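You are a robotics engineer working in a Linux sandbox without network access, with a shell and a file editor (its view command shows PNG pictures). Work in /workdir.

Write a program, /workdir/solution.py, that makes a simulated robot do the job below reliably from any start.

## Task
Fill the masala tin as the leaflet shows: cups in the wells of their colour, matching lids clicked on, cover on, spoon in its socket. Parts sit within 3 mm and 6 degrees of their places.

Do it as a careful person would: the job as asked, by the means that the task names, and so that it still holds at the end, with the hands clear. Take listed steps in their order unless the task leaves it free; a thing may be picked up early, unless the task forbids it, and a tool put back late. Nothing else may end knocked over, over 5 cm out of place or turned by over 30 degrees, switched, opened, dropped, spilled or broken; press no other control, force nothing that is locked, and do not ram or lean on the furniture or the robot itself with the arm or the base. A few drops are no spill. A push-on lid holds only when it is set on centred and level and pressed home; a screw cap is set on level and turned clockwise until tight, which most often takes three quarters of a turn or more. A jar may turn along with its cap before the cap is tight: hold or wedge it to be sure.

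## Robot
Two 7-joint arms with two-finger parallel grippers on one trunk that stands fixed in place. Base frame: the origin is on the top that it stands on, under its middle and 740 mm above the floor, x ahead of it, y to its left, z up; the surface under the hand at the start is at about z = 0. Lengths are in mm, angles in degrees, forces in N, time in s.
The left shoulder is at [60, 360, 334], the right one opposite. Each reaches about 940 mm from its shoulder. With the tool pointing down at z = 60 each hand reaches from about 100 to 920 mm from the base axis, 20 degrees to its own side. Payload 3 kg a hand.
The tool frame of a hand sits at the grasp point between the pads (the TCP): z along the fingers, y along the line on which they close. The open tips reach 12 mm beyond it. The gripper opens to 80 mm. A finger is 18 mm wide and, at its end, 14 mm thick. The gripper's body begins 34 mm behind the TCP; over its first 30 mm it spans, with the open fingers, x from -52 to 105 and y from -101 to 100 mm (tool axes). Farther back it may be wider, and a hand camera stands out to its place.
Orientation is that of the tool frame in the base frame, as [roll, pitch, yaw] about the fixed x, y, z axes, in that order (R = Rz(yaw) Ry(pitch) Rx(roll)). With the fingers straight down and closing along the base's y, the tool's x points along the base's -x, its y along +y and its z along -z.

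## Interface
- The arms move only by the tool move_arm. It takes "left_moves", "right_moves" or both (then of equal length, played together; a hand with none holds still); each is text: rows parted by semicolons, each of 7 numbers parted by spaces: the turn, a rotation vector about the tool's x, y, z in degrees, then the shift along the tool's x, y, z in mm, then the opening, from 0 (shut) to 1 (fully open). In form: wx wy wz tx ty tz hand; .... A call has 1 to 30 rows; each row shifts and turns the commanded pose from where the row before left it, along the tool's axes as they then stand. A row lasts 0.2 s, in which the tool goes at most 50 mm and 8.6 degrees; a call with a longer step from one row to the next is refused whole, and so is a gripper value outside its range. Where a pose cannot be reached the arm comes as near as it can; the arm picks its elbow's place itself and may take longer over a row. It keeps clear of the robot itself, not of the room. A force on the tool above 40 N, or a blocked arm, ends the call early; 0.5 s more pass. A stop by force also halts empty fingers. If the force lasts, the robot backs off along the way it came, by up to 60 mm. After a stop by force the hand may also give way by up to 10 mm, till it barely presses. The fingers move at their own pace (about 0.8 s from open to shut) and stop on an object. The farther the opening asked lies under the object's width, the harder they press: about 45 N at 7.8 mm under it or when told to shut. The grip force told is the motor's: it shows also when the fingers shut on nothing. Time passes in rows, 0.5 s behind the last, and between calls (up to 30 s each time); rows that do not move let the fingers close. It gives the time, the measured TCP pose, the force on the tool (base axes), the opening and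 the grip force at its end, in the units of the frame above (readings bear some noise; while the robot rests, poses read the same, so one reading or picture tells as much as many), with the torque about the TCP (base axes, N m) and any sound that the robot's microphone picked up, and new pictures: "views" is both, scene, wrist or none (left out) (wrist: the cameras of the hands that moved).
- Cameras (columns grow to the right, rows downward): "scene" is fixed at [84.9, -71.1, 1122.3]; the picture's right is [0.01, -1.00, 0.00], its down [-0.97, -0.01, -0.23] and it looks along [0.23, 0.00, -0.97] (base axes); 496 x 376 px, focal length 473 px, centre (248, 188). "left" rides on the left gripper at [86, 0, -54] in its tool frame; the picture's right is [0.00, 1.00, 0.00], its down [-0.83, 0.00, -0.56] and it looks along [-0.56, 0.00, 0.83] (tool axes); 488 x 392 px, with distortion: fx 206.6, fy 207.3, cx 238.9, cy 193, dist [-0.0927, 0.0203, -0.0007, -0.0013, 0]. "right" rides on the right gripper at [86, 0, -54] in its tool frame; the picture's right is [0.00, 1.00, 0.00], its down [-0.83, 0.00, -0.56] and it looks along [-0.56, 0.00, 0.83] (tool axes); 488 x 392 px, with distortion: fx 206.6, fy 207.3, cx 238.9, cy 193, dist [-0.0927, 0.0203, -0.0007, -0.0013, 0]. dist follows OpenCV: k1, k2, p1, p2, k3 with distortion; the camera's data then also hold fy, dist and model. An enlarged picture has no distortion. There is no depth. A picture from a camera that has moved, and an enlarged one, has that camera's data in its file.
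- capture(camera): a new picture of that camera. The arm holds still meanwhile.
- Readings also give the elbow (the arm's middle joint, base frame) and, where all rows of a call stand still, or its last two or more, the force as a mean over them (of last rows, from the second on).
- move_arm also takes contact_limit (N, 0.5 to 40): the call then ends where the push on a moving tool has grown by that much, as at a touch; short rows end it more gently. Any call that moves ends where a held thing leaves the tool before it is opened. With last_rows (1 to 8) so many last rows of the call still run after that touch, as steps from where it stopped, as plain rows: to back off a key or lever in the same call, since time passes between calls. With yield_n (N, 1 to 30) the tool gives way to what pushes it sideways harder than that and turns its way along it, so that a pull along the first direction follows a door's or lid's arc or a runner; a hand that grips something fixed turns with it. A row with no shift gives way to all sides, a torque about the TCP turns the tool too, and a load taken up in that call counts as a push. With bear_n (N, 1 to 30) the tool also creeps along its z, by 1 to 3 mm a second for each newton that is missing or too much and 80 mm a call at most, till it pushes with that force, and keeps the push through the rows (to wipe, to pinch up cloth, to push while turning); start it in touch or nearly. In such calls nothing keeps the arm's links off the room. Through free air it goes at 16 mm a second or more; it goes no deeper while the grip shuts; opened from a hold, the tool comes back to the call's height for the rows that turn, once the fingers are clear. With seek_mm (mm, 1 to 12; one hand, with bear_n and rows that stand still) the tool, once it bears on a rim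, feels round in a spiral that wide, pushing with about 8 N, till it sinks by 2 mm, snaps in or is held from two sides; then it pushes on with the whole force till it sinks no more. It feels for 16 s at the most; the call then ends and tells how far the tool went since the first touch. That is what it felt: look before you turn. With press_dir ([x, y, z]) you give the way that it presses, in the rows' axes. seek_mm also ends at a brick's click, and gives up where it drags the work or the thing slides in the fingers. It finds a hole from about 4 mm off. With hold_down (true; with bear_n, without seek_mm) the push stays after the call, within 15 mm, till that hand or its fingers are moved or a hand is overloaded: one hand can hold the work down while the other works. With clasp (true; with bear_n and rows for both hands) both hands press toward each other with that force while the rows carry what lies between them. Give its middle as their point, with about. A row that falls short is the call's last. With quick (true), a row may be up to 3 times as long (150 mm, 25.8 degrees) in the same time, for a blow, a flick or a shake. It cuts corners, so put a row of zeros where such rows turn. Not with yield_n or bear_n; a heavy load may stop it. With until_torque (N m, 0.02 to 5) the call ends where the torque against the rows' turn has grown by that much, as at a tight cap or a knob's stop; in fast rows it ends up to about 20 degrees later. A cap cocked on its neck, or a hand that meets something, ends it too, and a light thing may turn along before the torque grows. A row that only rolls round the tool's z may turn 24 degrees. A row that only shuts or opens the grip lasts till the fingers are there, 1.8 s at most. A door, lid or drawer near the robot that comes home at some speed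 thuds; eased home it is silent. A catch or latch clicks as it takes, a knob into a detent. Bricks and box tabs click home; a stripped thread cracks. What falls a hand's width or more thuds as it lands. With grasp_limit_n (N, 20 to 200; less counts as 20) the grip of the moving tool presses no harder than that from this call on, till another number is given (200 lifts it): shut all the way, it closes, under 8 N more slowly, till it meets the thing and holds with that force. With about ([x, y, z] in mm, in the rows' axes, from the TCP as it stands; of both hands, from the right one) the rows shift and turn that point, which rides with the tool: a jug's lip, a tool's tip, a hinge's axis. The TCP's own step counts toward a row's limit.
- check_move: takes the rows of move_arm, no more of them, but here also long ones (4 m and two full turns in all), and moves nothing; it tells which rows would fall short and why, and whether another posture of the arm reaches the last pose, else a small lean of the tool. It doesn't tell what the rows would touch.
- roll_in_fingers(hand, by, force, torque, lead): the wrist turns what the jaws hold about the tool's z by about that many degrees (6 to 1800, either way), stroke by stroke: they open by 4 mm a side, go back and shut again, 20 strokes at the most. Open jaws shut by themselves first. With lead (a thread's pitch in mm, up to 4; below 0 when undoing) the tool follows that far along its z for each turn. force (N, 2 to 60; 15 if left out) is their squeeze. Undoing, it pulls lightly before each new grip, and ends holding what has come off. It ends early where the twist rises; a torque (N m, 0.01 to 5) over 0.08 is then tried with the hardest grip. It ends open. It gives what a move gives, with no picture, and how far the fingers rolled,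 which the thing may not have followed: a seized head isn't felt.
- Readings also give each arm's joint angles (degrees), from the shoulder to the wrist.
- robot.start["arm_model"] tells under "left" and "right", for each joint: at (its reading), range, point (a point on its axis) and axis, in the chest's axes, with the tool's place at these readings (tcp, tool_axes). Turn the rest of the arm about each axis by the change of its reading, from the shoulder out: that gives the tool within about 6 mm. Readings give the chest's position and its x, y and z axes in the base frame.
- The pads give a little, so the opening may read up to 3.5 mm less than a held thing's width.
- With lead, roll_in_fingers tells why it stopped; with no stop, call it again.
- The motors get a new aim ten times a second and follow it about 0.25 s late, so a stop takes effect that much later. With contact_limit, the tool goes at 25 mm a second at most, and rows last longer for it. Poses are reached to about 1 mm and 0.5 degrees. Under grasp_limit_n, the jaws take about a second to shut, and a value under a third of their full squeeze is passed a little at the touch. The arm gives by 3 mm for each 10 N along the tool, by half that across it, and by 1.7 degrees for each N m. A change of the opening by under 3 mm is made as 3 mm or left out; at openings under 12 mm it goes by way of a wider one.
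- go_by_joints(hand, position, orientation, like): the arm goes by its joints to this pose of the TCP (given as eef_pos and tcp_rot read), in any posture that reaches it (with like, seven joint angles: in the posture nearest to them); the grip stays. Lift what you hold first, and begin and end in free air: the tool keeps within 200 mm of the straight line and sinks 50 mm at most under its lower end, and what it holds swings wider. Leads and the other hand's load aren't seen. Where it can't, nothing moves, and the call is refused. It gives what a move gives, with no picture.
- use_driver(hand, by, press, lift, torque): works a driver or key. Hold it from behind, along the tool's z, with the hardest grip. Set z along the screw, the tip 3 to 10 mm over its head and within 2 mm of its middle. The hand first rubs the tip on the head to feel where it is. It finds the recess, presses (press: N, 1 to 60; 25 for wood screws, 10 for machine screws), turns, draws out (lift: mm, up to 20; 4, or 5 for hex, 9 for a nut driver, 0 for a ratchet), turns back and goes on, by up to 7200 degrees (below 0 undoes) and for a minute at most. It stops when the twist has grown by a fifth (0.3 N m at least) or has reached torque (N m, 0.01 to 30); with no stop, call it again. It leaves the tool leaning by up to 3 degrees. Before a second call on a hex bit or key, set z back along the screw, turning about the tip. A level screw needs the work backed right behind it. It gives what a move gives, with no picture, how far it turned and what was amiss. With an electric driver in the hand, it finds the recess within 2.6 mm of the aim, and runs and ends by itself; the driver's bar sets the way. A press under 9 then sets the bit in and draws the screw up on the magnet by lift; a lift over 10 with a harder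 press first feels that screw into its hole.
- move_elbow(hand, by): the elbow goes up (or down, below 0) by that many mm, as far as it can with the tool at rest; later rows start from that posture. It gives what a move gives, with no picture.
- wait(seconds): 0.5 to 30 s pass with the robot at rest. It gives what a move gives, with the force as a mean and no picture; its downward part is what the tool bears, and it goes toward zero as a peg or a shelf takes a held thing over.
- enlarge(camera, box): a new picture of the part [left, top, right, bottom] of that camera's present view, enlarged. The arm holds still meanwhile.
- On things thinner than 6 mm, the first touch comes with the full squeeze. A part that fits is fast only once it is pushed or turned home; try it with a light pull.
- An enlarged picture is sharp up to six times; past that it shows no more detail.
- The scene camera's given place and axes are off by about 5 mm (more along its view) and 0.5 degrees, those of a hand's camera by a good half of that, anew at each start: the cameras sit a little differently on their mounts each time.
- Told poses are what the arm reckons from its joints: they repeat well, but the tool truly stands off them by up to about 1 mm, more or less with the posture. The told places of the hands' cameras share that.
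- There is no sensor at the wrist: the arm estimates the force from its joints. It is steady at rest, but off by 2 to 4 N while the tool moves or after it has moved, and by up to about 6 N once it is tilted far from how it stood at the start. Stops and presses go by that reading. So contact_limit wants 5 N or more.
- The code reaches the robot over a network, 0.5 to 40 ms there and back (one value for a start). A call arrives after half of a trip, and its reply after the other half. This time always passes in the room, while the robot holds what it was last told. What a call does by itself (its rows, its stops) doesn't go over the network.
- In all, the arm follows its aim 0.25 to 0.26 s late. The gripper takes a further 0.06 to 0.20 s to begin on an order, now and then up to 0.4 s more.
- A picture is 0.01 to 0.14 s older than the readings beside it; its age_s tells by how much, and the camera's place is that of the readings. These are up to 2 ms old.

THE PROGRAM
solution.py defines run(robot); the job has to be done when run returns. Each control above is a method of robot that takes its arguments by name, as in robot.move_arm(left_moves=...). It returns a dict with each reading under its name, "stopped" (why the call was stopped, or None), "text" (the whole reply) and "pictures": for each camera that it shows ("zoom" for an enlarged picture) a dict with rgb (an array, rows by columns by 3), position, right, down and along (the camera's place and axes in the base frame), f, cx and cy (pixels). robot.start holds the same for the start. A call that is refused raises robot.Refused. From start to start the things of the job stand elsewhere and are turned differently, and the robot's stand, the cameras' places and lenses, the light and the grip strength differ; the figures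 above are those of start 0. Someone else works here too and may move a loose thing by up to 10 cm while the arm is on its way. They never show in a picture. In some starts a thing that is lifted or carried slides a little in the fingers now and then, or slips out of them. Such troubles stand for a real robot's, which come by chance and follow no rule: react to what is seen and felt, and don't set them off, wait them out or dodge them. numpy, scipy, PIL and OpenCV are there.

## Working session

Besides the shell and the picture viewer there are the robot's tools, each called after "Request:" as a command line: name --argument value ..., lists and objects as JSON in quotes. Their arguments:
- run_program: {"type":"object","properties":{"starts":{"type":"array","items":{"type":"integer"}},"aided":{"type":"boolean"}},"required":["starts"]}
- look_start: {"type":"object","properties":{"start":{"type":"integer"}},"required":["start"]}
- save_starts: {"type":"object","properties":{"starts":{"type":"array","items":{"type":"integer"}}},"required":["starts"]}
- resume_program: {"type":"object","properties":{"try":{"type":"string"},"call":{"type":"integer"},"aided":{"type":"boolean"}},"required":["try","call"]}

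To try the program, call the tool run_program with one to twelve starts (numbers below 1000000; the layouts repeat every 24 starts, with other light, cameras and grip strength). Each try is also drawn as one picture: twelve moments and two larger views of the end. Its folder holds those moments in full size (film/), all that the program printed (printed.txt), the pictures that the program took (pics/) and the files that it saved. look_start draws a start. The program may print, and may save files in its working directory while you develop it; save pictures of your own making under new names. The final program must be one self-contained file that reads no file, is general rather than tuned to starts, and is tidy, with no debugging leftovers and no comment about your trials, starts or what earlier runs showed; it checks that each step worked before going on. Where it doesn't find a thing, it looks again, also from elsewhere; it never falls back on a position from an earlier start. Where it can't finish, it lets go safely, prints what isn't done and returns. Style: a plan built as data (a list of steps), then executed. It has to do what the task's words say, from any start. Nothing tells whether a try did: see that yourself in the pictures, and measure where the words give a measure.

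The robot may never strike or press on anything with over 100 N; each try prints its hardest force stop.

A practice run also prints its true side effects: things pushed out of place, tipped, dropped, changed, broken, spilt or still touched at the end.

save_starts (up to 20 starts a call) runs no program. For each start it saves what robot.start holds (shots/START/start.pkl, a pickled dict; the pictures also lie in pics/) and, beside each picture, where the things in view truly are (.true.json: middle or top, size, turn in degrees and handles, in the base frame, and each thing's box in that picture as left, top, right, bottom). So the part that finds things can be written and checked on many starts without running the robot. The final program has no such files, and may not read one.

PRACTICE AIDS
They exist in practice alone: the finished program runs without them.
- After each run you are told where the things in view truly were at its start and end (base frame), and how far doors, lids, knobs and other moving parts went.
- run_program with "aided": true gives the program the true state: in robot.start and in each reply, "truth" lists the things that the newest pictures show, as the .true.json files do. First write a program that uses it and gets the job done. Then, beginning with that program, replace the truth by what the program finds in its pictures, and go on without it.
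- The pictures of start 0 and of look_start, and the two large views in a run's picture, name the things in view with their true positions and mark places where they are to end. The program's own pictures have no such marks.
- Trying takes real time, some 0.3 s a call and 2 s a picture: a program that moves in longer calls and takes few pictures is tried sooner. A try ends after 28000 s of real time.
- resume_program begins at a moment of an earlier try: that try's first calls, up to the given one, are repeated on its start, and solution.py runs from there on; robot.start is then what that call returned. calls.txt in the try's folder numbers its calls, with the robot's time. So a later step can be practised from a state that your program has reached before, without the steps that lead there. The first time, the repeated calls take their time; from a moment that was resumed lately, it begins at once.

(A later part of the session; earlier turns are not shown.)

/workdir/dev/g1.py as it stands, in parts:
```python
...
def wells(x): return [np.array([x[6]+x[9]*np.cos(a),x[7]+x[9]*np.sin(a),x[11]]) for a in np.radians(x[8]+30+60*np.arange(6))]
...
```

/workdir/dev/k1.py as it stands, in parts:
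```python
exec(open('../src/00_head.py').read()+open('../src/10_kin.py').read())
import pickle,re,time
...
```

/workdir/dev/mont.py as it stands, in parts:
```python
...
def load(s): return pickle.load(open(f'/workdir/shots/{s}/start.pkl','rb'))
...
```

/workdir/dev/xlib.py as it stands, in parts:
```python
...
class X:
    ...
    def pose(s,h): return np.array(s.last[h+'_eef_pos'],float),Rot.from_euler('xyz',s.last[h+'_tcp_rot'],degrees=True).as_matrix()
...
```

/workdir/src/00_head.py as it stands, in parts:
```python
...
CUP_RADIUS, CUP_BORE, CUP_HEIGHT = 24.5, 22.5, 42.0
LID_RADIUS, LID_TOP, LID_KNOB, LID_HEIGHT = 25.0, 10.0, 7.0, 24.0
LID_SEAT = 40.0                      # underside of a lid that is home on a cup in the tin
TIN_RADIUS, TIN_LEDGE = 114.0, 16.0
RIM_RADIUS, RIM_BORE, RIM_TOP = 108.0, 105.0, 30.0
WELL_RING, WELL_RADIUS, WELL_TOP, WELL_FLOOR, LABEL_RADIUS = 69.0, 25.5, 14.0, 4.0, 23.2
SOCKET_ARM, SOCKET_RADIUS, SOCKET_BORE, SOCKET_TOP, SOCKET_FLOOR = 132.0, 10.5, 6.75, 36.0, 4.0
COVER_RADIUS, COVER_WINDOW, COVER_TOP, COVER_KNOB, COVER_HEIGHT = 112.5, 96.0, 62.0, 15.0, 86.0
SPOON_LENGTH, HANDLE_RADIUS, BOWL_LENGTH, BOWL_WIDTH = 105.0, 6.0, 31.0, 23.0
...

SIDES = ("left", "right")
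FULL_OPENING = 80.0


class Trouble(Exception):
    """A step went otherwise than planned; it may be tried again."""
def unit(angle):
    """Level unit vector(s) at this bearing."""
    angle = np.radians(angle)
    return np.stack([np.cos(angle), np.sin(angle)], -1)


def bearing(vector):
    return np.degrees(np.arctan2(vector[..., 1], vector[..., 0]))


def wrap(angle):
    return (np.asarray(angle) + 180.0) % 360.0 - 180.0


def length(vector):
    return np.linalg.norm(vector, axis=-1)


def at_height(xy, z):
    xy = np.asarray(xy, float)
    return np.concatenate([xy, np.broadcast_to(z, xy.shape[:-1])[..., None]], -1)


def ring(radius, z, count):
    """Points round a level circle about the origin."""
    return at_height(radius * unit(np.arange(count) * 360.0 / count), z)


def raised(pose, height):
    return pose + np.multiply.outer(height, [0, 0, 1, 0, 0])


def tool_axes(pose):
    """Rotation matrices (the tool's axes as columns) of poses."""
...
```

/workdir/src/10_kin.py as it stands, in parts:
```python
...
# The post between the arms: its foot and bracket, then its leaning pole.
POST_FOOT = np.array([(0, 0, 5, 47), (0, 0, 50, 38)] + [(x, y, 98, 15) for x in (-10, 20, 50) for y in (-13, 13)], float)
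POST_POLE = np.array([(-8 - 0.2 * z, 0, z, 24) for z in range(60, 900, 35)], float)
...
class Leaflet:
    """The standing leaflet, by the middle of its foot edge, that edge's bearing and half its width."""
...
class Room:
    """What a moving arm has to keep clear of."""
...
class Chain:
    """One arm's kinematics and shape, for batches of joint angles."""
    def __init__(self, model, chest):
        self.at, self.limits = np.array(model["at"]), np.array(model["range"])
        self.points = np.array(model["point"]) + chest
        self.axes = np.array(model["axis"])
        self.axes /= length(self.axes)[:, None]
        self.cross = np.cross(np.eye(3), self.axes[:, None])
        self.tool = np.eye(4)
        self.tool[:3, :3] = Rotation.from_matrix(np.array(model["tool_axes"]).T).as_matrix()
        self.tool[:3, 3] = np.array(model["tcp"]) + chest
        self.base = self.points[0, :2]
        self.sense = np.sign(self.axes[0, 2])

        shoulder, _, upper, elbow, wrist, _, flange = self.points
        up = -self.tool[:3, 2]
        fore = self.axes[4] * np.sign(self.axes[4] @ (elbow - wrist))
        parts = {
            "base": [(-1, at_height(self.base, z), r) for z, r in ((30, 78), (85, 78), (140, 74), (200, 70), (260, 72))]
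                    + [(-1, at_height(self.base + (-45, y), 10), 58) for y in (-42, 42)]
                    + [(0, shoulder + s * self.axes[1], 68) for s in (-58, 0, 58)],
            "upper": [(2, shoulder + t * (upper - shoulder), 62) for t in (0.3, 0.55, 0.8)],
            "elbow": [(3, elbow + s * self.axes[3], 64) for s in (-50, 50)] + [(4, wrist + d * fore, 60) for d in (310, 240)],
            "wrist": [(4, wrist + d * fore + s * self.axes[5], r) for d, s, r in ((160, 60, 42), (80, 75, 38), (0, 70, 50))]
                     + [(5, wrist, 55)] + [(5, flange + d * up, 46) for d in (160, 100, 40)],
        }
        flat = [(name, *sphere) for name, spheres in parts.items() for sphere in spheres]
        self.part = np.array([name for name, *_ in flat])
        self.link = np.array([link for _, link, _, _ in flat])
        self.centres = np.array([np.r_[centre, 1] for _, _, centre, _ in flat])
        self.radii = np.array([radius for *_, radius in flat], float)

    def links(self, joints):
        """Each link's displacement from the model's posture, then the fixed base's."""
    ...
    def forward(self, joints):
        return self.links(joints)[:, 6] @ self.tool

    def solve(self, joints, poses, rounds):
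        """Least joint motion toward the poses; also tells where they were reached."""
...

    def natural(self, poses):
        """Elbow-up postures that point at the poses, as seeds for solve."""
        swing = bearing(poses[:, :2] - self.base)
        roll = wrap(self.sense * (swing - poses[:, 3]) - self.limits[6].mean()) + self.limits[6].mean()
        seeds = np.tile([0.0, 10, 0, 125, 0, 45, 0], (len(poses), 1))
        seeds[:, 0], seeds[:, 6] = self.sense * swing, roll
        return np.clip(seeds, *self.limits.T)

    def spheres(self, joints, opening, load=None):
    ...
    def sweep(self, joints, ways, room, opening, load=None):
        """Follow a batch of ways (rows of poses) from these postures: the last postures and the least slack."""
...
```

View /workdir/v/a.png

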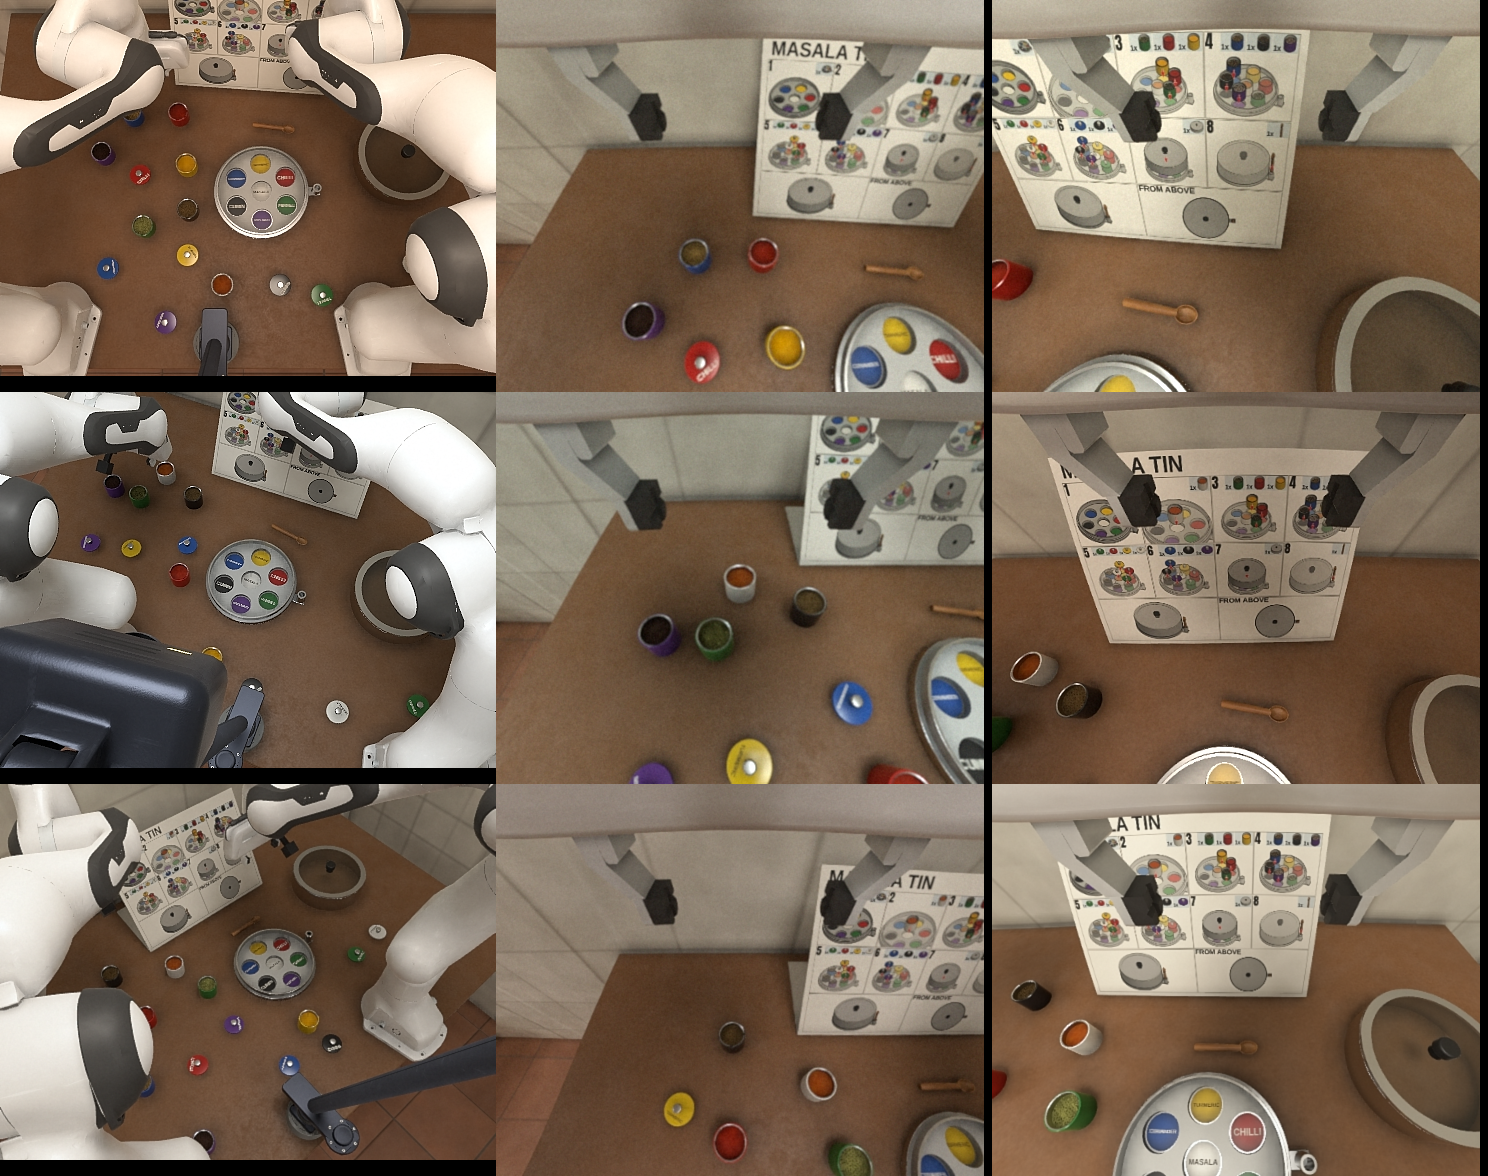

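```bash
cd /workdir/dev; cat > lay.py <<'E'
import json,glob,numpy as np,pickle
def layout(s):
    T={}
    for f in glob.glob(f'/workdir/shots/{s}/pics/*.true.json'):
        for t in json.load(open(f))['things']: T[t['name']]=t
    return T
if __name__=='__main__':
    for s in range(24):
        T=layout(s); d=pickle.load(open(f'/workdir/shots/{s}/start.pkl','rb'))
        print(s,len(T),T['leaflet']['centre'],T['leaflet']['size'],T['leaflet']['yaw'],'sp',T['spice spoon']['centre'][:2],T['spice spoon']['yaw'],'tin',T['masala tin base']['centre'][:2],T['masala tin base']['yaw'],'cov',T.get('masala tin cover',{}).get('centre'),np.round(d['left_eef_pos']),np.round(d['right_eef_pos']))
    print(T['spice spoon'],T['leaflet'])
E
python3 lay.py
```

```text
Traceback (most recent call last):
  File "/workdir/dev/lay.py", line 10, in <module>
    print(s,len(T),T['leaflet']['centre'],T['leaflet']['size'],T['leaflet']['yaw'],'sp',T['spice spoon']['centre'][:2],T['spice spoon']['yaw'],'tin',T['masala tin base']['centre'][:2],T['masala tin base']['yaw'],'cov',T.get('masala tin cover',{}).get('centre'),np.round(d['left_eef_pos']),np.round(d['right_eef_pos']))
                   ~^^^^^^^^^^^
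KeyError: 'leaflet'
```

```bash
cd /workdir/dev; cat > lay.py <<'E'
import json,glob,numpy as np,pickle
def layout(s):
    T={}
    for f in glob.glob(f'/workdir/shots/{s}/pics/*.true.json'):
        for t in json.load(open(f))['things']: T[t['name']]=t
    return T
if __name__=='__main__':
    for s in range(24):
        T=layout(s); d=pickle.load(open(f'/workdir/shots/{s}/start.pkl','rb'))
        g=lambda n,k:[int(v) for v in np.atleast_1d(T[n][k])] if n in T else None
        print(s,len(T),g('leaflet','centre'),g('leaflet','size'),g('leaflet','yaw'),'sp',g('spice spoon','centre'),g('spice spoon','yaw'),'tin',g('masala tin base','centre'),g('masala tin base','yaw'),'cov',g('masala tin cover','centre'),np.round(d['left_eef_pos']).astype(int),np.round(d['right_eef_pos']).astype(int))
    print(T.get('spice spoon'),T.get('leaflet'))
E
python3 lay.py
```

```text
0 16 None None None sp [512, -132, 6] [-171] tin [347, -115, 18] [-89] cov [427, -440, 43] [511 137 311] [ 567 -240  255]
1 16 None None None sp [491, 57, 6] [-161] tin [304, 63, 18] [-90] cov [404, -199, 43] [518 428 260] [485  -3 319]
2 16 None None None sp [512, -195, 6] [-153] tin [306, -226, 18] [-83] cov [427, -556, 43] [569  42 306] [ 461 -481  324]
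3 16 None None None sp [510, 118, 6] [-156] tin [350, 96, 18] [-90] cov [475, -179, 43] [405 514 303] [648  -7 340]
4 16 [679, -158, 133] [420, 193, 265] [-91] sp [517, -196, 6] [-166] tin [350, -204, 18] [-90] cov [443, -527, 43] [542 212 244] [ 548 -305  266]
5 16 [711, 129, 133] [420, 193, 265] [-89] sp [506, 68, 6] [-172] tin [344, 97, 18] [-90] cov [429, -240, 43] [436 439 244] [568  90 320]
6 16 None None None sp [540, -138, 6] [180] tin [363, -78, 18] [-87] cov [443, -353, 43] [588 287 309] [ 660 -214  311]
7 16 None None None sp [530, -85, 6] [-159] tin [250, -93, 18] [-176] cov [442, -370, 43] [641 200 248] [ 503 -245  274]
8 16 None None None sp [549, -248, 6] [175] tin [350, -204, 18] [-90] cov [462, -564, 43] [616  -1 271] [ 440 -516  270]
9 16 None None None sp [510, -247, 6] [-163] tin [355, -235, 18] [-90] cov [478, -559, 43] [560 124 342] [ 489 -274  298]
10 16 [698, -196, 133] [420, 193, 265] [-84] sp [526, -131, 6] [-145] tin [367, -202, 18] [-91] cov [465, -556, 43] [485  -5 307] [ 469 -481  302]
11 16 None None None sp [506, 133, 6] [-164] tin [350, 95, 18] [-90] cov [492, -282, 43] [362 549 285] [642  53 243]
12 16 None None None sp [535, 40, 6] [177] tin [352, 41, 18] [-90] cov [496, -304, 43] [498 451 280] [642 -30 248]
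13 16 None None None sp [494, -60, 6] [-174] tin [339, -109, 18] [-90] cov [330, -436, 43] [482 188 332] [ 520 -156  341]
14 16 None None None sp [521, 176, 6] [-162] tin [350, 195, 18] [-90] cov [416, -112, 43] [393 510 253] [553  89 317]
15 16 None None None sp [515, -315, 6] [-164] tin [344, -176, 18] [-90] cov [453, -533, 43] [556  64 307] [ 448 -403  333]
16 16 None None None sp [535, -151, 6] [-155] tin [359, -147, 18] [-90] cov [525, -482, 43] [645 189 244] [ 590 -319  254]
17 16 None None None sp [539, 112, 6] [-134] tin [366, 84, 18] [-87] cov [442, -250, 43] [359 467 308] [519  15 295]
18 16 None None None sp [533, -102, 6] [167] tin [359, -141, 18] [-90] cov [493, -439, 43] [575 347 247] [ 606 -197  266]
19 16 None None None sp [518, 43, 6] [-139] tin [341, 18, 18] [-92] cov [462, -286, 43] [541 399 250] [530 -66 260]
20 16 None None None sp [549, -43, 6] [169] tin [370, -96, 18] [-92] cov [444, -492, 43] [461 313 338] [ 694 -360  241]
21 16 None None None sp [555, -10, 6] [-155] tin [337, -54, 18] [-95] cov [474, -429, 43] [605 280 260] [ 606 -212  252]
22 16 None None None sp [550, -167, 6] [-138] tin [343, -175, 18] [-91] cov [428, -493, 43] [557  52 336] [ 513 -435  261]
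23 16 None None None sp [532, -291, 6] [-143] tin [370, -226, 18] [-89] cov [479, -579, 43] [540  46 294] [ 457 -433  302]
{'name': 'spice spoon', 'centre': [532.0, -291.0, 6.0], 'size': [12.0, 23.0, 105.0], 'yaw': -143.0, 'tilt': 90, 'foot_top_z': [0.0, 12.0], 'box': [21, 102, 71, 132]} None
```

```bash
cd /workdir; python3 - <<'E'
s=open('src/10_kin.py').read()
s=s.replace('''POST_FOOT = np.array([(0, 0, 5, 47), (0, 0, 50, 38)] + [(x, y, 98, 15) for x in (-10, 20, 50) for y in (-13, 13)], float)''',
'''POST_FOOT = np.array([(*xy, z, 22) for xy in 34 * unit(np.arange(0, 360, 30)) for z in (5, 28)] + [(0, 0, 60, 32)]
                     + [(x, y, 99, 15) for x in range(-90, 51, 20) for y in (-13, 13)], float)''')
s=s.replace('''+ [(-1, at_height(self.base + (-45, y), 10), 58) for y in (-42, 42)]''','''+ [(-1, at_height(self.base + (x, y), 5), 52) for x in (-105, -50) for y in (-45, 45)]''')
s=s.replace('''((30, 78), (85, 78), (140, 74), (200, 70), (260, 72))''','''((30, 82), (85, 81), (140, 75), (200, 70), (260, 72))''')
s=s.replace('''    def natural(self, poses):
        """Elbow-up postures that point at the poses, as seeds for solve."""
        swing = bearing(poses[:, :2] - self.base)
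        roll = wrap(self.sense * (swing - poses[:, 3]) - self.limits[6].mean()) + self.limits[6].mean()
        seeds = np.tile([0.0, 10, 0, 125, 0, 45, 0], (len(poses), 1))
        seeds[:, 0], seeds[:, 6] = self.sense * swing, roll
        return np.clip(seeds, *self.limits.T)
''','''    def postures(self, poses, swivels=(0,)):
        """Elbow-up postures that reach the poses, with the elbow swivelled by these angles, and each one's pose."""
        which, swivel = np.array(list(product(range(len(poses)), swivels))).T
        swing = bearing(poses[which, :2] - self.base)
        middle = self.limits[6].mean()
        seeds = np.tile([0.0, 10, 0, 125, 0, 45, 0], (len(which), 1))
        seeds[:, 0], seeds[:, 2] = self.sense * swing - swivel, swivel
        seeds[:, 6] = wrap(self.sense * (swing - poses[which, 3]) - middle) + middle
        joints, reached = self.solve(np.clip(seeds, *self.limits.T), poses[which], 25)
        return joints[reached], which[reached]
''')
open('src/10_kin.py','w').write(s)
E
cd dev; python3 - <<'E'
exec(open('../src/00_head.py').read()+open('../src/10_kin.py').read())
import pickle
np.set_printoptions(suppress=True,linewidth=200,precision=1)
d=pickle.load(open('../shots/0/start.pkl','rb'))
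for s in SIDES:
    c=Chain(d['arm_model'][s],np.array(d['chest position']))
    print(c.limits.T, c.axes.round(2), c.at, c.sense)
    P=np.array([[350,0,110,0,0.],[200,-200,110,90,0],[600,-300,110,0,0]])
    q,w=c.postures(P,(0,-40,40)); print(np.c_[w,q, c.links(q)[:,3,:3]@np.r_[c.points[3],1]])
print([k for k in d]); print(d['text'][:300] if 'text' in d else '')
E
```

```text
[[-164.  -99. -164.    6. -164.  -33. -209.]
 [ 164.   99.  164.  174.  164.  179.  119.]] [[ 0.   0.  -1. ]
 [ 0.2  1.   0. ]
 [ 0.1 -0.  -1. ]
 [ 0.4  0.9  0. ]
 [-0.8  0.4  0.5]
 [ 0.4  0.9  0. ]
 [ 0.  -0.   1. ]] [ 13.8  -6.2  12.2 129.    1.6  57.1  25.2] -1.0
[[   0.    51.1   10.2    0.   144.8   -0.    24.9   51.1  146.2  253.   630.4]
 [   0.    88.4   12.8  -34.8  144.4   16.7   26.1   39.1  110.8  225.3  627.3]
 [   0.    13.8   12.8   34.9  144.4  -16.7   26.1   63.1  180.7  281.6  627.3]
 [   1.    76.    24.3    0.   121.5   -0.    34.2 -194.   109.7  161.   588.3]
 [   1.   105.2   27.8  -29.   120.7   22.3   36.6 -209.    43.2  145.5  579.9]
 [   1.    44.1   28.6   31.6  120.6  -24.6   37.1 -177.4  182.7  180.7  578. ]]
[[-164.  -99. -164.    6. -164.  -33. -209.]
 [ 164.   99.  164.  174.  164.  179.  119.]] [[ 0.   0.   1. ]
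 [-0.1  1.   0. ]
 [ 0.   0.   1. ]
 [-0.2  1.   0. ]
 [ 0.7  0.2 -0.7]
 [-0.2  1.  -0. ]
 [ 0.  -0.  -1. ]] [  8.3   0.8   5.  129.6  -0.1  49.5  13.4] 1.0
[[   0.    51.2   10.3   -0.   144.8   -0.    25.    51.2  146.3 -253.   630.3]
 [   0.    88.4   12.8  -34.8  144.3   16.8   26.1   39.1  110.9 -225.3  627.2]
 [   0.    13.9   12.8   34.8  144.3  -16.8   26.1   63.2  180.9 -281.7  627.2]
 [   2.     6.4   20.    -0.   128.8   -0.    31.2    6.3  244.7 -339.6  602.7]
 [   2.    38.6   23.7  -31.1  128.    22.1   33.5   -9.   236.2 -273.9  595.3]
 [   2.   -26.    23.6   31.1  128.   -22.1   33.5   21.7  250.8 -405.6  595.2]]
['stopped', 'text', 't', 'left_eef_pos', 'left_tcp_rot', 'left_contact_force', 'left_moment', 'left_gripper_width', 'left_gripper_force', 'left_joint angles', 'left_elbow', 'right_eef_pos', 'right_tcp_rot', 'right_contact_force', 'right_moment', 'right_gripper_width', 'right_gripper_force', 'right_joint angles', 'right_elbow', 'chest position', 'chest axes', 'pictures', 'arm_model']
t: 0.0
left_eef_pos: [511.2, 136.6, 310.6]
left_tcp_rot: [180.0, 0.0, -179.9]
left_contact_force: [0.0, 0.0, 0.0]
left_moment: [0.0, 0.0, 0.0]
left_gripper_width: 80.2
left_gripper_force: 0.2
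left_joint angles: [13.8, -6.2, 12.2, 129.0, 1.6, 57.1, 25.2]
left_elbow: [99.8, 331.9, 656.9]
right_eef_pos
```

```bash
cd /workdir; cat > src/20_bench.py <<'E'
# ------------------------------------------------------------ what lies where

@dataclass(frozen=True)
class Kind:
    """How a kind of thing stands in the way, and how it is handled."""
    columns: tuple                   # upright tubes: distance along its heading, bore, radius, top
    grip: tuple = ()                 # where the TCP takes it, in its own axes
    width: float = 0.0               # what the fingers read on it
    opening: float = 0.0             # the opening that goes round it
    heights: tuple = ()              # heights to carry it at, the lowest first


KINDS = {
    "tin": Kind(((0, RIM_BORE, TIN_RADIUS, RIM_TOP), (0, 0, RIM_BORE, WELL_TOP), (SOCKET_ARM, 0, SOCKET_RADIUS, SOCKET_TOP))),
    "cup": Kind(((0, 0, CUP_RADIUS, CUP_HEIGHT),), (0, 0, 32), 49.1, 64, (58, 78, 104)),
    "lid": Kind(((0, 0, LID_RADIUS, LID_TOP), (0, 0, LID_KNOB, LID_HEIGHT)), (0, 0, 24), 13.2, 36, (76, 104)),
    "cover": Kind(((0, 0, COVER_RADIUS, COVER_TOP), (0, 0, COVER_KNOB, COVER_HEIGHT)), (0, 0, 77), 28.8, 56, (78, 110)),
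    "spoon": Kind(tuple((a, 0, 8, 6) for a in range(5, 75, 13)) + ((90, 0, 16, 8),), (57, 0, 8), 11.5, 36, (70, 110)),
}


def thing_axes(place):
    """A thing's place is given like a pose, with its z axis up at no pitch."""
    return tool_axes(place) * (-1, 1, -1)


@dataclass(eq=False)
class Thing:
    kind: str
    spice: str = ""
    place: np.ndarray = None         # middle of its underside (the spoon's: end of its handle); None if not known
    home: bool = False               # it sits where it belongs, and moves with the tin

    @property
    def name(self):
        return f"{self.spice} {self.kind}".strip()

    def columns(self):
        x, y, z, heading, pitch = self.place
        if pitch < -45:
            return [(x, y, 0, BOWL_WIDTH / 2, z + SPOON_LENGTH)]
        return [(*((x, y) + along * unit(heading)), bore, radius, z + top)
                for along, bore, radius, top in KINDS[self.kind].columns]

    def spheres(self):
        """Spheres round its outline, in its own axes."""
        if self.kind == "spoon":
            return np.array([(along, 0, 0, radius) for along, _, radius, _ in KINDS["spoon"].columns], float)
        _, _, radius, top = KINDS[self.kind].columns[0]
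        centres = np.vstack([ring(radius - 6, z, 8 + int(radius / 4)) for z in {6, max(6, top - 6)}])
        return np.column_stack([centres, np.full(len(centres), 7.0)])


@dataclass
class Hold:
    """Where the hand is on a thing: the TCP in the thing's axes, and the hand's turn and lean against it."""
    offset: np.ndarray
    turn: float = 0.0
    lean: float = 0.0

    @classmethod
    def between(cls, place, pose):
        return cls((pose[:3] - place[:3]) @ thing_axes(place), *(pose[3:] - place[3:]))

    def hand(self, places):
        """The hand's poses that bring the thing to these places."""
        return np.concatenate([places[..., :3] + thing_axes(places) @ self.offset,
                               places[..., 3:] + (self.turn, self.lean)], -1)

    def place(self, pose):
        """The thing's place with the hand at this pose."""
        place = pose - (0, 0, 0, self.turn, self.lean)
        place[:3] -= thing_axes(place) @ self.offset
        return place

    def load(self, thing):
        """The thing's spheres in tool axes."""
        spheres = thing.spheres()
        spheres[:, :3] = (spheres[:, :3] - self.offset) @ tool_axes(np.array([0, 0, 0, self.turn, self.lean]))
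        return spheres


def turned(place, headings):
    """The place at each of these headings."""
    places = np.tile(np.asarray(place, float), (len(headings), 1))
    places[:, 3] = headings
    return places


class Bench:
    """All that is known of the table."""

    def __init__(self):
        things = [Thing(kind) for kind in ("tin", "cover", "spoon")]
        things += [Thing(kind, spice) for kind in ("cup", "lid") for spice in SPICES]
        self.things = {thing.name: thing for thing in things}
        self.tin = self.things["tin"]
        self.wells = dict(WELLS)
        self.leaflet = Leaflet(np.array([570.0, 0.0]), 90.0, 2000.0)    # until it is seen: all across the far side

    def known(self, *without):
        return [thing for thing in self.things.values() if thing.place is not None and thing not in without]

    def columns(self, *without):
        return np.array([column for thing in self.known(*without) for column in thing.columns()]).reshape(-1, 5)

    def home(self, thing):
        """The place where the thing belongs."""
        centre, heading = self.tin.place[:2], self.tin.place[3]
        if thing.kind == "spoon":
            return np.r_[centre + SOCKET_ARM * unit(heading), SOCKET_FLOOR, heading, -90]
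        if thing.spice in self.wells:
            heading += self.wells[thing.spice]
            centre = centre + WELL_RING * unit(heading)
        return np.r_[centre, {"cup": WELL_FLOOR, "lid": LID_SEAT, "cover": TIN_LEDGE}[thing.kind], heading, 0]

    def set_tin(self, place):
        self.tin.place = place
        for thing in self.things.values():
            if thing.home:
                thing.place = self.home(thing)


E
cat > src/30_arm.py <<'E'
# -------------------------------------------------------------------- one arm

ROW_SHIFT, ROW_TURN, MOST_ROWS = 45.0, 7.5, 30


class Arm:
    """An arm's readings, the pose that it was last told, and its moves."""

    def __init__(self, robot, side):
        self.robot, self.side = robot, side
        self.chain = Chain(robot.start["arm_model"][side], np.array(robot.start["chest position"]))
        self.mount = np.zeros(6)     # how its camera truly sits against its told place
        self.opening = FULL_OPENING
        self.held = self.hold = None
        self.pose = np.zeros(5)
        self.read(robot.start)
        self.take_stock()

    def read(self, reply):
        self.joints = np.array(reply[f"{self.side}_joint angles"])
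        self.width = reply[f"{self.side}_gripper_width"]
        self.force = np.array(reply[f"{self.side}_contact_force"])
        self.axes = Rotation.from_euler("xyz", reply[f"{self.side}_tcp_rot"], degrees=True).as_matrix()
        heading = self.pose[3] + wrap(bearing(self.axes[:2, 1]) - 90 - self.pose[3])
        pitch = np.degrees(np.arctan2(self.axes[2, 0], -self.axes[2, 2]))
        self.measured = np.r_[reply[f"{self.side}_eef_pos"], heading, pitch]

    def take_stock(self):
        """After a stop the next rows begin where the arm stands."""
        self.pose, self.told_axes = self.measured.copy(), self.axes

    def call(self, control, **arguments):
        try:
            reply = getattr(self.robot, control)(**arguments)
        except self.robot.Refused as refusal:
            raise Trouble(f"the {self.side} arm refused: {refusal}") from refusal
        if f"{self.side}_eef_pos" in reply:
            self.read(reply)
        return reply

    def rows(self, way, shift, turn):
        """Rows from the told pose through the poses of the way, with the pose after each."""
        poses = [self.pose]
        for goal in way:
            change = goal - poses[-1]
            count = int(max(length(change[:3]) / shift, np.abs(change[3:]).sum() / turn)) + 1
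            poses += list(poses[-1] + np.outer(np.arange(1, count + 1) / count, change))
        poses = np.array(poses)
        axes = tool_axes(poses)
        axes[0] = self.told_axes
        turns = Rotation.from_matrix(np.swapaxes(axes[:-1], 1, 2) @ axes[1:]).as_rotvec(degrees=True)
        shifts = np.einsum("ni,nij->nj", np.diff(poses[:, :3], axis=0), axes[:-1])
        rows = np.column_stack([turns, shifts, np.full(len(turns), self.opening / FULL_OPENING)])
        return [" ".join(f"{value:.3f}" for value in row) for row in rows], poses[1:]

    def in_reach(self, way):
        rows, _ = self.rows(way, 400, 60)
        return "every row is in reach" in self.call("check_move", **{f"{self.side}_moves": ";".join(rows)})["text"]

    def slide(self, *way, shift=ROW_SHIFT, touch=None):
        """Go straight through these poses. With touch (N) it ends at a contact, and tells whether it did."""
        rows, poses = self.rows(way, shift, ROW_TURN)
        options = {} if touch is None else {"contact_limit": touch}
        for first in range(0, len(rows), MOST_ROWS):
            self.pose = poses[first:first + MOST_ROWS][-1]
            self.told_axes = tool_axes(self.pose)
            reply = self.call("move_arm", **{f"{self.side}_moves": ";".join(rows[first:first + MOST_ROWS])}, **options)
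            short = length(self.measured - self.pose) > 4
            if reply["stopped"] or short:
                self.take_stock()
            self.check_grip()
            if reply["stopped"] and touch is not None:
                return True
            if reply["stopped"] or short:
                raise Trouble(f"the {self.side} arm was held up: {reply['stopped'] or 'out of reach'}")
        return False

    def settle(self, pose):
        """Bring the measured TCP over this pose, against the joints' friction."""
        self.slide(pose, shift=15)
        for _ in range(4):
            error = pose[:2] - self.measured[:2]
            if length(error) < 0.3:
                break
            self.slide(self.pose + np.r_[error, 0, 0, 0])

    def swing(self, joints):
        """Go to this posture by the joints."""
        tool = self.chain.forward(joints[None])[0]
        reply = self.call("go_by_joints", hand=self.side, position=tool[:3, 3].tolist(), like=joints.tolist(),
                          orientation=Rotation.from_matrix(tool[:3, :3]).as_euler("xyz", degrees=True).tolist())
        self.take_stock()
        if reply["stopped"] or length(self.measured[:3] - tool[:3, 3]) > 6:
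            raise Trouble(f"the {self.side} arm was held up: {reply['stopped'] or 'out of reach'}")

    def fingers(self, opening):
        if opening != self.opening:
            self.opening = opening
            self.call("move_arm", **{f"{self.side}_moves": f"0 0 0 0 0 0 {opening / FULL_OPENING:.3f}"})

    def check_grip(self):
        if self.held and abs(self.width - KINDS[self.held.kind].width) > 5:
            raise Trouble(f"the {self.held.name} slipped")

    def press(self, force, seek=None):
        """Push straight down with this force, feeling round for the seat if seek (mm) is given; tells of a click."""
        row = f"0 0 0 0 0 0 {self.opening / FULL_OPENING:.3f}"
        options = {} if seek is None else {"seek_mm": seek}
        reply = self.call("move_arm", **{f"{self.side}_moves": ";".join([row] * (10 if seek is None else 2))},
                          bear_n=force, press_dir=(-self.told_axes[2]).tolist(), **options)
        self.take_stock()
        return "heard: snap" in reply["text"]


E
cat > src/40_plan.py <<'E'
# ------------------------------------------------------------------- planning

HOVER = 76.0                         # a hand looks at a thing from this far before taking it
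FREE_HEIGHT = 104.0                  # a TCP this high passes over all that stands on the table
PARK = np.array([330.0, 640.0, 320.0, 45.0, 0.0])
MIRROR = {"left": np.array([1, 1, 1, 1, 1]), "right": np.array([1, -1, 1, -1, 1])}
SWIVELS = (0, -35, 35)
ALL_ROUND = np.arange(0, 360, 15)


def backed(poses, distance):
    """The poses drawn back along the fingers, and no lower than the free height."""
    poses = poses - distance * np.concatenate([tool_axes(poses)[..., 2], np.zeros(poses.shape[:-1] + (2,))], -1)
    return raised(poses, np.maximum(FREE_HEIGHT - poses[..., 2], 0))


@dataclass
class Transfer:
    """One way to take a thing and bring it somewhere."""
    arm: Arm
    hold: Hold
    heading: float                   # the heading that the thing counts as having when it is taken
    posture: np.ndarray              # from which the hand looks at it and goes down to it
    way: np.ndarray                  # the hand's poses: lifted, on the way, over the goal, at the goal
    merit: float


class Planner:
    """Finds clear ways for one arm at a time, while the other is parked."""

    def __init__(self, arms, bench):
        self.arms, self.bench = arms, bench
        self.parked = {arm: arm.chain.postures((PARK * MIRROR[arm.side])[None])[0][0] for arm in arms}
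        stops = np.array([(x, y, 300, heading, 0) for x, y in ((380, -40), (400, 250), (380, 560), (250, 680))
                          for heading in range(0, 360, 60)], float)
        self.stops = {arm: arm.chain.postures(stops * MIRROR[arm.side])[0] for arm in arms}
        self.failed = []             # arms and grasp poses that came to nothing

    def other(self, arm):
        return next(other for other in self.arms if other is not arm)

    def room(self, arm, *without, parked=True):
        other = self.other(arm)
        spheres = other.chain.spheres((self.parked[other] if parked else other.joints)[None], FULL_OPENING)
        return Room(np.vstack([POST_POLE, spheres[0][0], spheres[1][0]]), self.bench.columns(*without), self.bench.leaflet)

    def route(self, arm, goal):
        """Postures through which the empty hand gets to this one, by up to two stops."""
        room, chain, stops = self.room(arm, parked=False), arm.chain, self.stops[arm]
        needed = min(0, chain.slack(np.array([arm.joints, goal]), room, arm.opening).min() - 2)
        if chain.swing(arm.joints, goal, room, arm.opening)[0] > needed:
            return [goal]
        firsts = np.flatnonzero(chain.swing(arm.joints, stops, room, arm.opening) > needed)
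        lasts = np.flatnonzero(chain.swing(goal, stops, room, arm.opening) > needed)
        pairs = sorted(product(firsts, lasts), key=lambda pair: np.abs(
            np.diff([arm.joints, *stops[list(pair)], goal], axis=0)).max(1).sum() + 60 * (pair[0] != pair[1]))
        for first, last in pairs[:40]:
            if first == last or chain.swing(stops[first], stops[last], room, arm.opening)[0] > 0:
                return [stops[i] for i in dict.fromkeys((first, last))] + [goal]
        raise Trouble(f"no clear way for the {arm.side} arm")

    def outlook(self, arm, poses):
        """The best clear posture at one of these poses, or None."""
        joints, which = arm.chain.postures(poses, SWIVELS)
        if not len(joints):
            return None
        slack = arm.chain.slack(joints, self.room(arm), FULL_OPENING)
        merit = np.where(slack > 0, np.minimum(slack, 12) - 0.5 * which - np.abs(joints[:, 2]) / 30, -np.inf)
        return joints[merit.argmax()] if slack.max() > 0 else None

    def grasps(self, arm, thing, hold, headings):
        """Clear ways down to the thing, the best first: headings, postures over it and at it, slack."""
        poses = hold.hand(turned(thing.place, headings))
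        fresh = [not any(arm is tried and length((pose - bad)[:3]) < 20 and abs(wrap(pose[3] - bad[3])) < 25
                         and abs(pose[4] - bad[4]) < 5 for tried, bad in self.failed) for pose in poses]
        poses, headings = poses[fresh], np.asarray(headings)[fresh]
        above, which = arm.chain.postures(backed(poses, HOVER), SWIVELS) if len(poses) else ([], [])
        if not len(which):
            return []
        room, opening = self.room(arm, thing), KINDS[thing.kind].opening
        at, slack = arm.chain.sweep(above, np.stack([backed(poses, HOVER), poses], 1)[which], room, opening)
        slack = np.minimum(slack, arm.chain.slack(above, room, opening))
        best = {which[i]: i for i in np.argsort(slack - np.abs(above[:, 2]) / 20) if slack[i] > 0}
        ease = np.abs(above[:, 6] - arm.chain.limits[6].mean()) / 25
        return [(headings[which[i]], above[i], at[i], slack[i]) for i in sorted(best.values(), key=lambda i: ease[i] - slack[i])]

    def carry(self, arm, thing, hold, joints, starts, goals):
        """For hands that hold the thing at the starts: the best way of each to one of the goals, and its merit."""
        kind, chain = KINDS[thing.kind], arm.chain
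        room, load = self.room(arm, thing), hold.load(thing)
        ends = hold.hand(goals)
        postures, which = chain.postures(ends, SWIVELS)
        good = np.unique(which[chain.slack(postures, room, kind.width + LOOSE) > 0]) if len(which) else []
        ways, merits = np.zeros((len(starts), 4, 5)), np.full(len(starts), -np.inf)
        if not len(good):
            return ways, merits
        # Each end at the heading that keeps the wrist within its turn, and for each start the least turns only.
        ends, goals = ends[good], goals[good]
        swing = bearing(ends[:, :2] - chain.base) - bearing(starts[:, None, :2] - chain.base)
        roll = (joints[:, 6, None] - chain.limits[6].mean()) * chain.sense
        turn = roll + wrap(swing) - wrap(roll + swing - (ends[:, 3] - starts[:, 3, None]))
        order = np.argsort(np.abs(turn), axis=1)
        order = order[:, np.unique(np.linspace(0, len(ends) - 1, 8).astype(int))]
        start, end = np.repeat(np.arange(len(starts)), order.shape[1]), order.ravel()
        last = ends[end]
        last[:, 3] = starts[start, 3] + turn[start, end]
        bottoms = np.array([hold.place(pose)[2] for pose in starts])
        for rank, (height, bend) in enumerate(product(kind.heights, (None, 0.0, 0.6))):
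            lifted = raised(starts[start], np.maximum(height - bottoms[start], 0))
            over = raised(last, height - goals[end, 2])
            between = (lifted + over) / 2
            if bend is not None:
                between = lifted + bend * (over - lifted)
                between[:, 0] = np.maximum(between[:, 0], 370)
            way = np.stack([starts[start], lifted, between, over, last], 1)
            moved, rising = chain.sweep(joints[start], way[:, :2], room, kind.width)
            moved, passing = chain.sweep(moved, way[:, 1:4], room, kind.width, load)
            live = np.flatnonzero(np.minimum(rising, passing) > 0)
            if len(live):
                slack = chain.sweep(moved[live], way[live, 3:], room, kind.width + LOOSE)[1]
                slack = np.min([slack, rising[live], passing[live]], 0)
                for i, merit in zip(live, np.where(slack > 0, slack - np.abs(turn[start, end][live]) / 40 - rank, -np.inf)):
                    if merit > merits[start[i]]:
                        ways[start[i]], merits[start[i]] = way[i, 1:], merit
            if merits.max() > 8 - rank:
                break
        return ways, merits

    def transfer(self, thing, holds, goals):
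        """The best way to bring the thing to one of the goals, by the first of the holds that allows one."""
        headings = [thing.place[3]] if thing.kind == "spoon" else ALL_ROUND
        for hold in holds:
            options = []
            for arm in sorted(self.arms, key=lambda arm: length(thing.place[:2] - arm.chain.base)):
                grasps = self.grasps(arm, thing, hold, headings)[:8]
                if grasps:
                    heading, above, at, slack = map(np.array, zip(*grasps))
                    ways, merits = self.carry(arm, thing, hold, at, hold.hand(turned(thing.place, heading)), goals)
                    options += [Transfer(arm, hold, heading[i], above[i], ways[i], merits[i] + 2 * min(slack[i], 15) - i / 2)
                                for i in np.flatnonzero(np.isfinite(merits))]
                if any(option.merit > 36 for option in options):
                    break
            if options:
                return max(options, key=lambda option: option.merit)
        return None


E
python3 - <<'E'
s=open('/workdir/src/00_head.py').read()
s=s.replace('''SIDES = ("left", "right")
FULL_OPENING = 80.0
''','''SPICES = ("masala", "fennel", "chilli", "turmeric", "coriander", "cumin", "mustard")
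WELLS = {"chilli": 30, "turmeric": 90, "coriander": 150, "cumin": 210, "mustard": 270, "fennel": 330}   # from the socket

SIDES = ("left", "right")
FULL_OPENING, LOOSE = 80.0, 9.0      # the fingers let go by opening LOOSE wider than a thing
''')
open('/workdir/src/00_head.py','w').write(s)
E
cd dev; cat > p1.py <<'E'
import glob,pickle,time,sys
exec(''.join(open(f).read() for f in sorted(glob.glob('../src/[0-4]*.py'))))
from lay import layout
np.set_printoptions(suppress=True,linewidth=200,precision=0)
class R: pass
def setup(s):
    r=R(); r.start=pickle.load(open(f'../shots/{s}/start.pkl','rb')); arms=[Arm(r,x) for x in SIDES]; b=Bench(); T=layout(s)
    for n,t in T.items():
        c=np.array(t['centre'][:2])
        if n=='masala tin base': b.tin.place=np.r_[c-14.5*unit(t['yaw']),0,t['yaw'],0]
        elif n=='masala tin cover': b.things['cover'].place=np.r_[c,0,0,0]
        elif n=='spice spoon': b.things['spoon'].place=np.r_[c-52*unit(-90),6,-90,0]
        elif n!='leaflet': b.things[n].place=np.r_[c,0,0,0]
    b.leaflet=Leaflet(np.array([590,b.tin.place[1]]),90,260)
    return arms,b,Planner(arms,b)
if __name__=='__main__':
  for s in map(int,sys.argv[1:]):
    arms,b,P=setup(s); out=[]; t0=time.time()
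    for a in arms: a.joints=P.parked[a]
    for n in [x+' cup' for x in SPICES]+[x+' lid' for x in SPICES]+['cover']:
        t=b.things[n]
        if t.place is None: t.home=True; t.place=b.home(t); continue
        g=np.array(KINDS[t.kind].grip,float)
        tr=P.transfer(t,[Hold(g)],turned(b.home(t),b.home(t)[3]+ALL_ROUND))
        if tr is None:
            tr=P.transfer(t,[Hold(g+(0,0,3),0,l) for l in (15,-15,30,-30,45)],turned([450,300*np.sign(t.place[1]),0,0,0],ALL_ROUND))
            out.append(f'{n}{t.place[:2]}:'+('NONE' if tr is None else f'lean{tr.hold.lean} {tr.arm.side[0]} m{tr.merit:.0f}'))
        else:
            tr.arm.opening=KINDS[t.kind].opening
            try: rt=len(P.route(tr.arm,tr.posture))
            except Trouble: rt='X'
            out.append(f'{tr.arm.side[0]}{tr.merit:.0f}/{rt}')
        t.home=True; t.place=b.home(t)
    print(s,f'{time.time()-t0:.0f}s',' '.join(out),flush=True)
E
export OMP_NUM_THREADS=1; (python3 p1.py 0 1 2 3 4 5 6 7 8 9 10 11 > /tmp/a.txt &  python3 p1.py 12 13 14 15 16 17 18 19 20 21 22 23 > /tmp/b.txt; wait); cat /tmp/a.txt /tmp/b.txt
```

```text
0 11s r44/2 r33/2 l50/1 l48/1 l49/1 l49/1 l39/1 masala lid[ 174. -455.]:lean45 r m13 fennel lid[ 102. -239.]:lean-30 l m11 l40/1 r40/2 l40/2 mustard lid[ 41. 118.]:lean15 r m25 r40/1
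1 13s r15/2 r48/2 chilli cup[233. 539.]:lean30 l m43 turmeric cup[241. 424.]:lean30 r m31 l35/1 r49/2 r38/2 l40/2 l37/2 chilli lid[104.  37.]:lean15 l m41 r21/2 cumin lid[ 237. -292.]:NONE mustard lid[342. 530.]:lean15 l m54 r55/1
2 11s l50/1 l50/2 l8/1 l48/1 l49/1 l49/1 l40/2 masala lid[ 493. -330.]:lean15 r m55 l40/2 r40/2 r40/2 cumin lid[ 232. -555.]:lean30 r m54 mustard lid[224. 282.]:lean15 r m29 cover[ 427. -556.]:lean15 r m55
3 10s masala cup[622. 402.]:lean15 l m26 fennel cup[298. 350.]:lean15 r m54 chilli cup[293. 424.]:lean-15 r m11 l49/1 l48/1 l32/1 mustard cup[198. 453.]:lean45 l m40 r40/2 fennel lid[ 197. -236.]:NONE chilli lid[168. 255.]:lean-15 r m27 r40/2 l31/2 mustard lid[350. 496.]:lean15 l m54 r55/1
4 8s l50/1 l49/2 l50/1 l48/1 r49/2 l49/1 l39/2 r40/2 l40/1 l40/2 cumin lid[ 127. -228.]:lean-15 l m20 l40/2 r35/1
5 12s l50/1 l38/1 r50/2 r48/2 cumin cup[509. 344.]:lean15 l m55 mustard cup[463. 560.]:lean15 l m55 masala lid[ 115. -187.]:NONE fennel lid[ 195. -352.]:NONE turmeric lid[315. 434.]:lean15 l m18 r40/2 cumin lid[92. 11.]:lean30 l m11 mustard lid[290. 541.]:lean15 l m43 r55/1
6 8s r50/2 l50/2 l49/1 l46/1 r49/2 l49/1 mustard cup[600. 175.]:lean-15 r m21 masala lid[ 200. -284.]:NONE fennel lid[ 205. -407.]:NONE chilli lid[168. 244.]:lean-15 r m48 turmeric lid[344. 387.]:lean15 l m41 l40/2 l40/1 r54/1
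7 7s l50/1 fennel cup[228. 314.]:lean-15 r m42 chilli cup[123. 210.]:lean-15 r m50 l50/1 r48/2 l48/1 l40/1 l40/2 fennel lid[ 205. -501.]:NONE chilli lid[189. 116.]:lean15 r m54 l40/1 r40/1 r40/1 r36/1
8 11s l50/1 l48/2 l49/1 r49/2 l49/1 r42/2 l39/1 masala lid[ 123. -187.]:lean15 l m44 l7/2 l40/2 r40/2 cumin lid[ 235. -552.]:lean30 r m53 l40/1 r36/1
9 8s l50/1 l50/1 l49/1 l49/2 r49/2 l50/1 mustard cup[105. 216.]:lean-15 r m34 masala lid[ 242. -529.]:NONE fennel lid[ 229. -421.]:NONE r40/2 l40/1 l37/2 l40/2 r35/1
10 8s r46/1 fennel cup[135.  81.]:lean15 l m41 r48/1 l49/2 r49/2 l49/1 l39/1 chilli lid[ 122. -248.]:NONE l40/1 l40/2 r37/1 mustard lid[225. 218.]:lean15 r m54 r41/1
11 11s r35/2 r49/2 r48/2 l38/1 cumin cup[443. 449.]:lean15 l m55 l36/1 r40/1 l40/2 l40/1 l40/1 coriander lid[243. 458.]:lean30 l m22 l31/2 l38/1 r55/1
12 10s masala cup[242. 456.]:lean30 l m14 l49/1 l36/1 l48/1 l48/1 cumin cup[242. 336.]:lean-15 r m28 l40/1 l40/2 fennel lid[ 142. -251.]:NONE l40/2 r40/2 l40/2 r40/2 r55/1
13 10s r50/2 l50/1 l50/1 r48/2 l50/1 l50/1 l39/1 l40/2 r27/2 l40/1 r40/2 l40/2 mustard lid[270. 374.]:lean30 r m55 cover[ 330. -436.]:lean15 l m55
14 8s masala cup[358. 402.]:lean15 l m47 fennel cup[260. 407.]:lean30 l m14 l50/1 l40/1 l38/1 r50/2 mustard cup[414. 474.]:lean15 l m53 r40/2 fennel lid[ 120. -200.]:lean15 l m27 l24/1 turmeric lid[177. 277.]:NONE cumin lid[151. -90.]:lean15 l m54 mustard lid[380. 581.]:lean15 l m48 r55/1
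15 10s l50/1 l49/1 l48/2 r48/1 l48/1 r49/2 l39/1 masala lid[ 220. -450.]:lean45 r m47 fennel lid[ 167. -540.]:lean30 r m25 chilli lid[124. 208.]:lean15 r m6 r40/2 cumin lid[ 180. -229.]:lean15 l m50 l40/1 r36/1
16 7s l50/1 l49/1 l50/1 r48/2 l49/1 l49/1 l40/1 masala lid[ 226. -374.]:lean-15 l m52 fennel lid[ 118. -244.]:lean-30 l m14 chilli lid[ 59. 151.]:lean15 r m40 turmeric lid[234. 364.]:lean30 r m33 l40/2 r33/2 r53/1
17 10s l33/1 l49/1 chilli cup[223. 506.]:lean30 l m32 turmeric cup[226. 277.]:lean15 r m24 coriander cup[308. 388.]:lean15 r m54 l39/1 l40/1 r40/2 l40/2 l40/1 l40/1 cumin lid[ 161. -251.]:NONE l29/1 r55/1
18 7s l50/1 l50/1 r50/2 l48/1 l49/1 r49/2 mustard cup[173. 206.]:lean15 r m54 masala lid[ 247. -471.]:lean30 r m32 l40/2 r40/2 r40/2 cumin lid[ 179. -251.]:lean15 l m10 l40/1 r53/1
19 9s l50/1 fennel cup[346. 505.]:lean15 l m54 chilli cup[308. 375.]:lean15 r m55 r49/2 l48/1 r49/2 mustard cup[649. 308.]:NONE l40/2 fennel lid[ 165. -225.]:NONE chilli lid[155. 196.]:lean15 r m54 l40/1 l12/2 l38/1 r55/1
20 7s l50/1 r29/2 r49/2 turmeric cup[ 43. 234.]:NONE l49/1 l50/1 l39/1 r40/1 fennel lid[ 206. -298.]:lean-15 l m49 r39/2 r40/2 l40/2 r40/2 r47/1
21 7s l50/1 r47/2 l50/1 r48/2 l49/1 r48/1 mustard cup[ 49. 150.]:lean15 r m37 l40/2 fennel lid[ 140. -246.]:lean-30 l m36 chilli lid[143. 238.]:lean-15 r m22 turmeric lid[248. 385.]:lean30 r m50 l40/2 r31/2 r53/1
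22 10s r45/2 l49/1 r40/2 l48/1 l49/1 r48/1 mustard cup[ 88. 222.]:lean-15 r m6 masala lid[ 224. -435.]:lean30 l m53 fennel lid[ 173. -277.]:lean45 l m17 l37/1 l40/2 l40/1 l40/1 r34/1
23 7s r43/1 l50/2 chilli cup[129. 193.]:lean15 r m35 l48/1 l49/1 l49/1 l38/1 masala lid[ 179. -324.]:NONE fennel lid[ 273. -525.]:NONE l40/2 r40/2 cumin lid[ 270. -431.]:NONE l40/1 r41/1
```

```bash
cd /workdir/dev; cat > p2.py <<'E'
from p1 import *
arms,b,P=setup(5)
t=b.things['cumin cup']; a=arms[0]; h=Hold(np.array([0,0,32.]))
g=P.grasps(a,t,h,ALL_ROUND); print(len(g))
poses=h.hand(turned(t.place,ALL_ROUND)); ab,w=a.chain.postures(backed(poses,HOVER),SWIVELS)
print(len(w), ab[:4]); room=P.room(a,t); print(a.chain.slack(ab,room,64))
print(a.chain.sweep(ab,np.stack([backed(poses,HOVER),poses],1)[w],room,64)[1])
E
python3 p2.py
```

```text
23
67 [[  2.   9.   0. 147.  -0.  24.   2.]
 [ 36.  11. -32. 147.  14.  24.  -8.]
 [-32.  11.  32. 147. -14.  24.  12.]
 [  2.   9.   0. 147.  -0.  24.  17.]]
[25. 25. 25. 25. 25. 25. 25. 25. 25. 25. 25. 25. 25. 25. 25. 25. 25. 25. 25. 25. 25. 22. 25. -2. 10. -8. -5. 20. 25.  8. 25. 25. 25. 25. 25. 25. 25. 25. 25. 25. 25. 25. 25. 25. 25. 25. 25. 25. 25.
 25. 25. 25. 25. 25. 25. 25. 25. 25. 25. 25. 25. 25. 25. 25. 25. 25. 25.]
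[ 25.  25.  25.  25.  25.  25.  25.  25.  25.  25.  25.  25.  25.  25.  25.  25.  25.  25.  25.  25.   3.  22.  25. -inf  22.   5.  -5.  25.  25. -inf  25.  25.  14.  25.  25.  25.  25.  25.  25.
  25.  25.  25.  25.  25.  25.  25.  25.  25.  25.  25.  25.  25.  25.  25.  25.  25.  25.  25.  25.  25.  25.  25.  25.  25.  25.  25.  25.]
```

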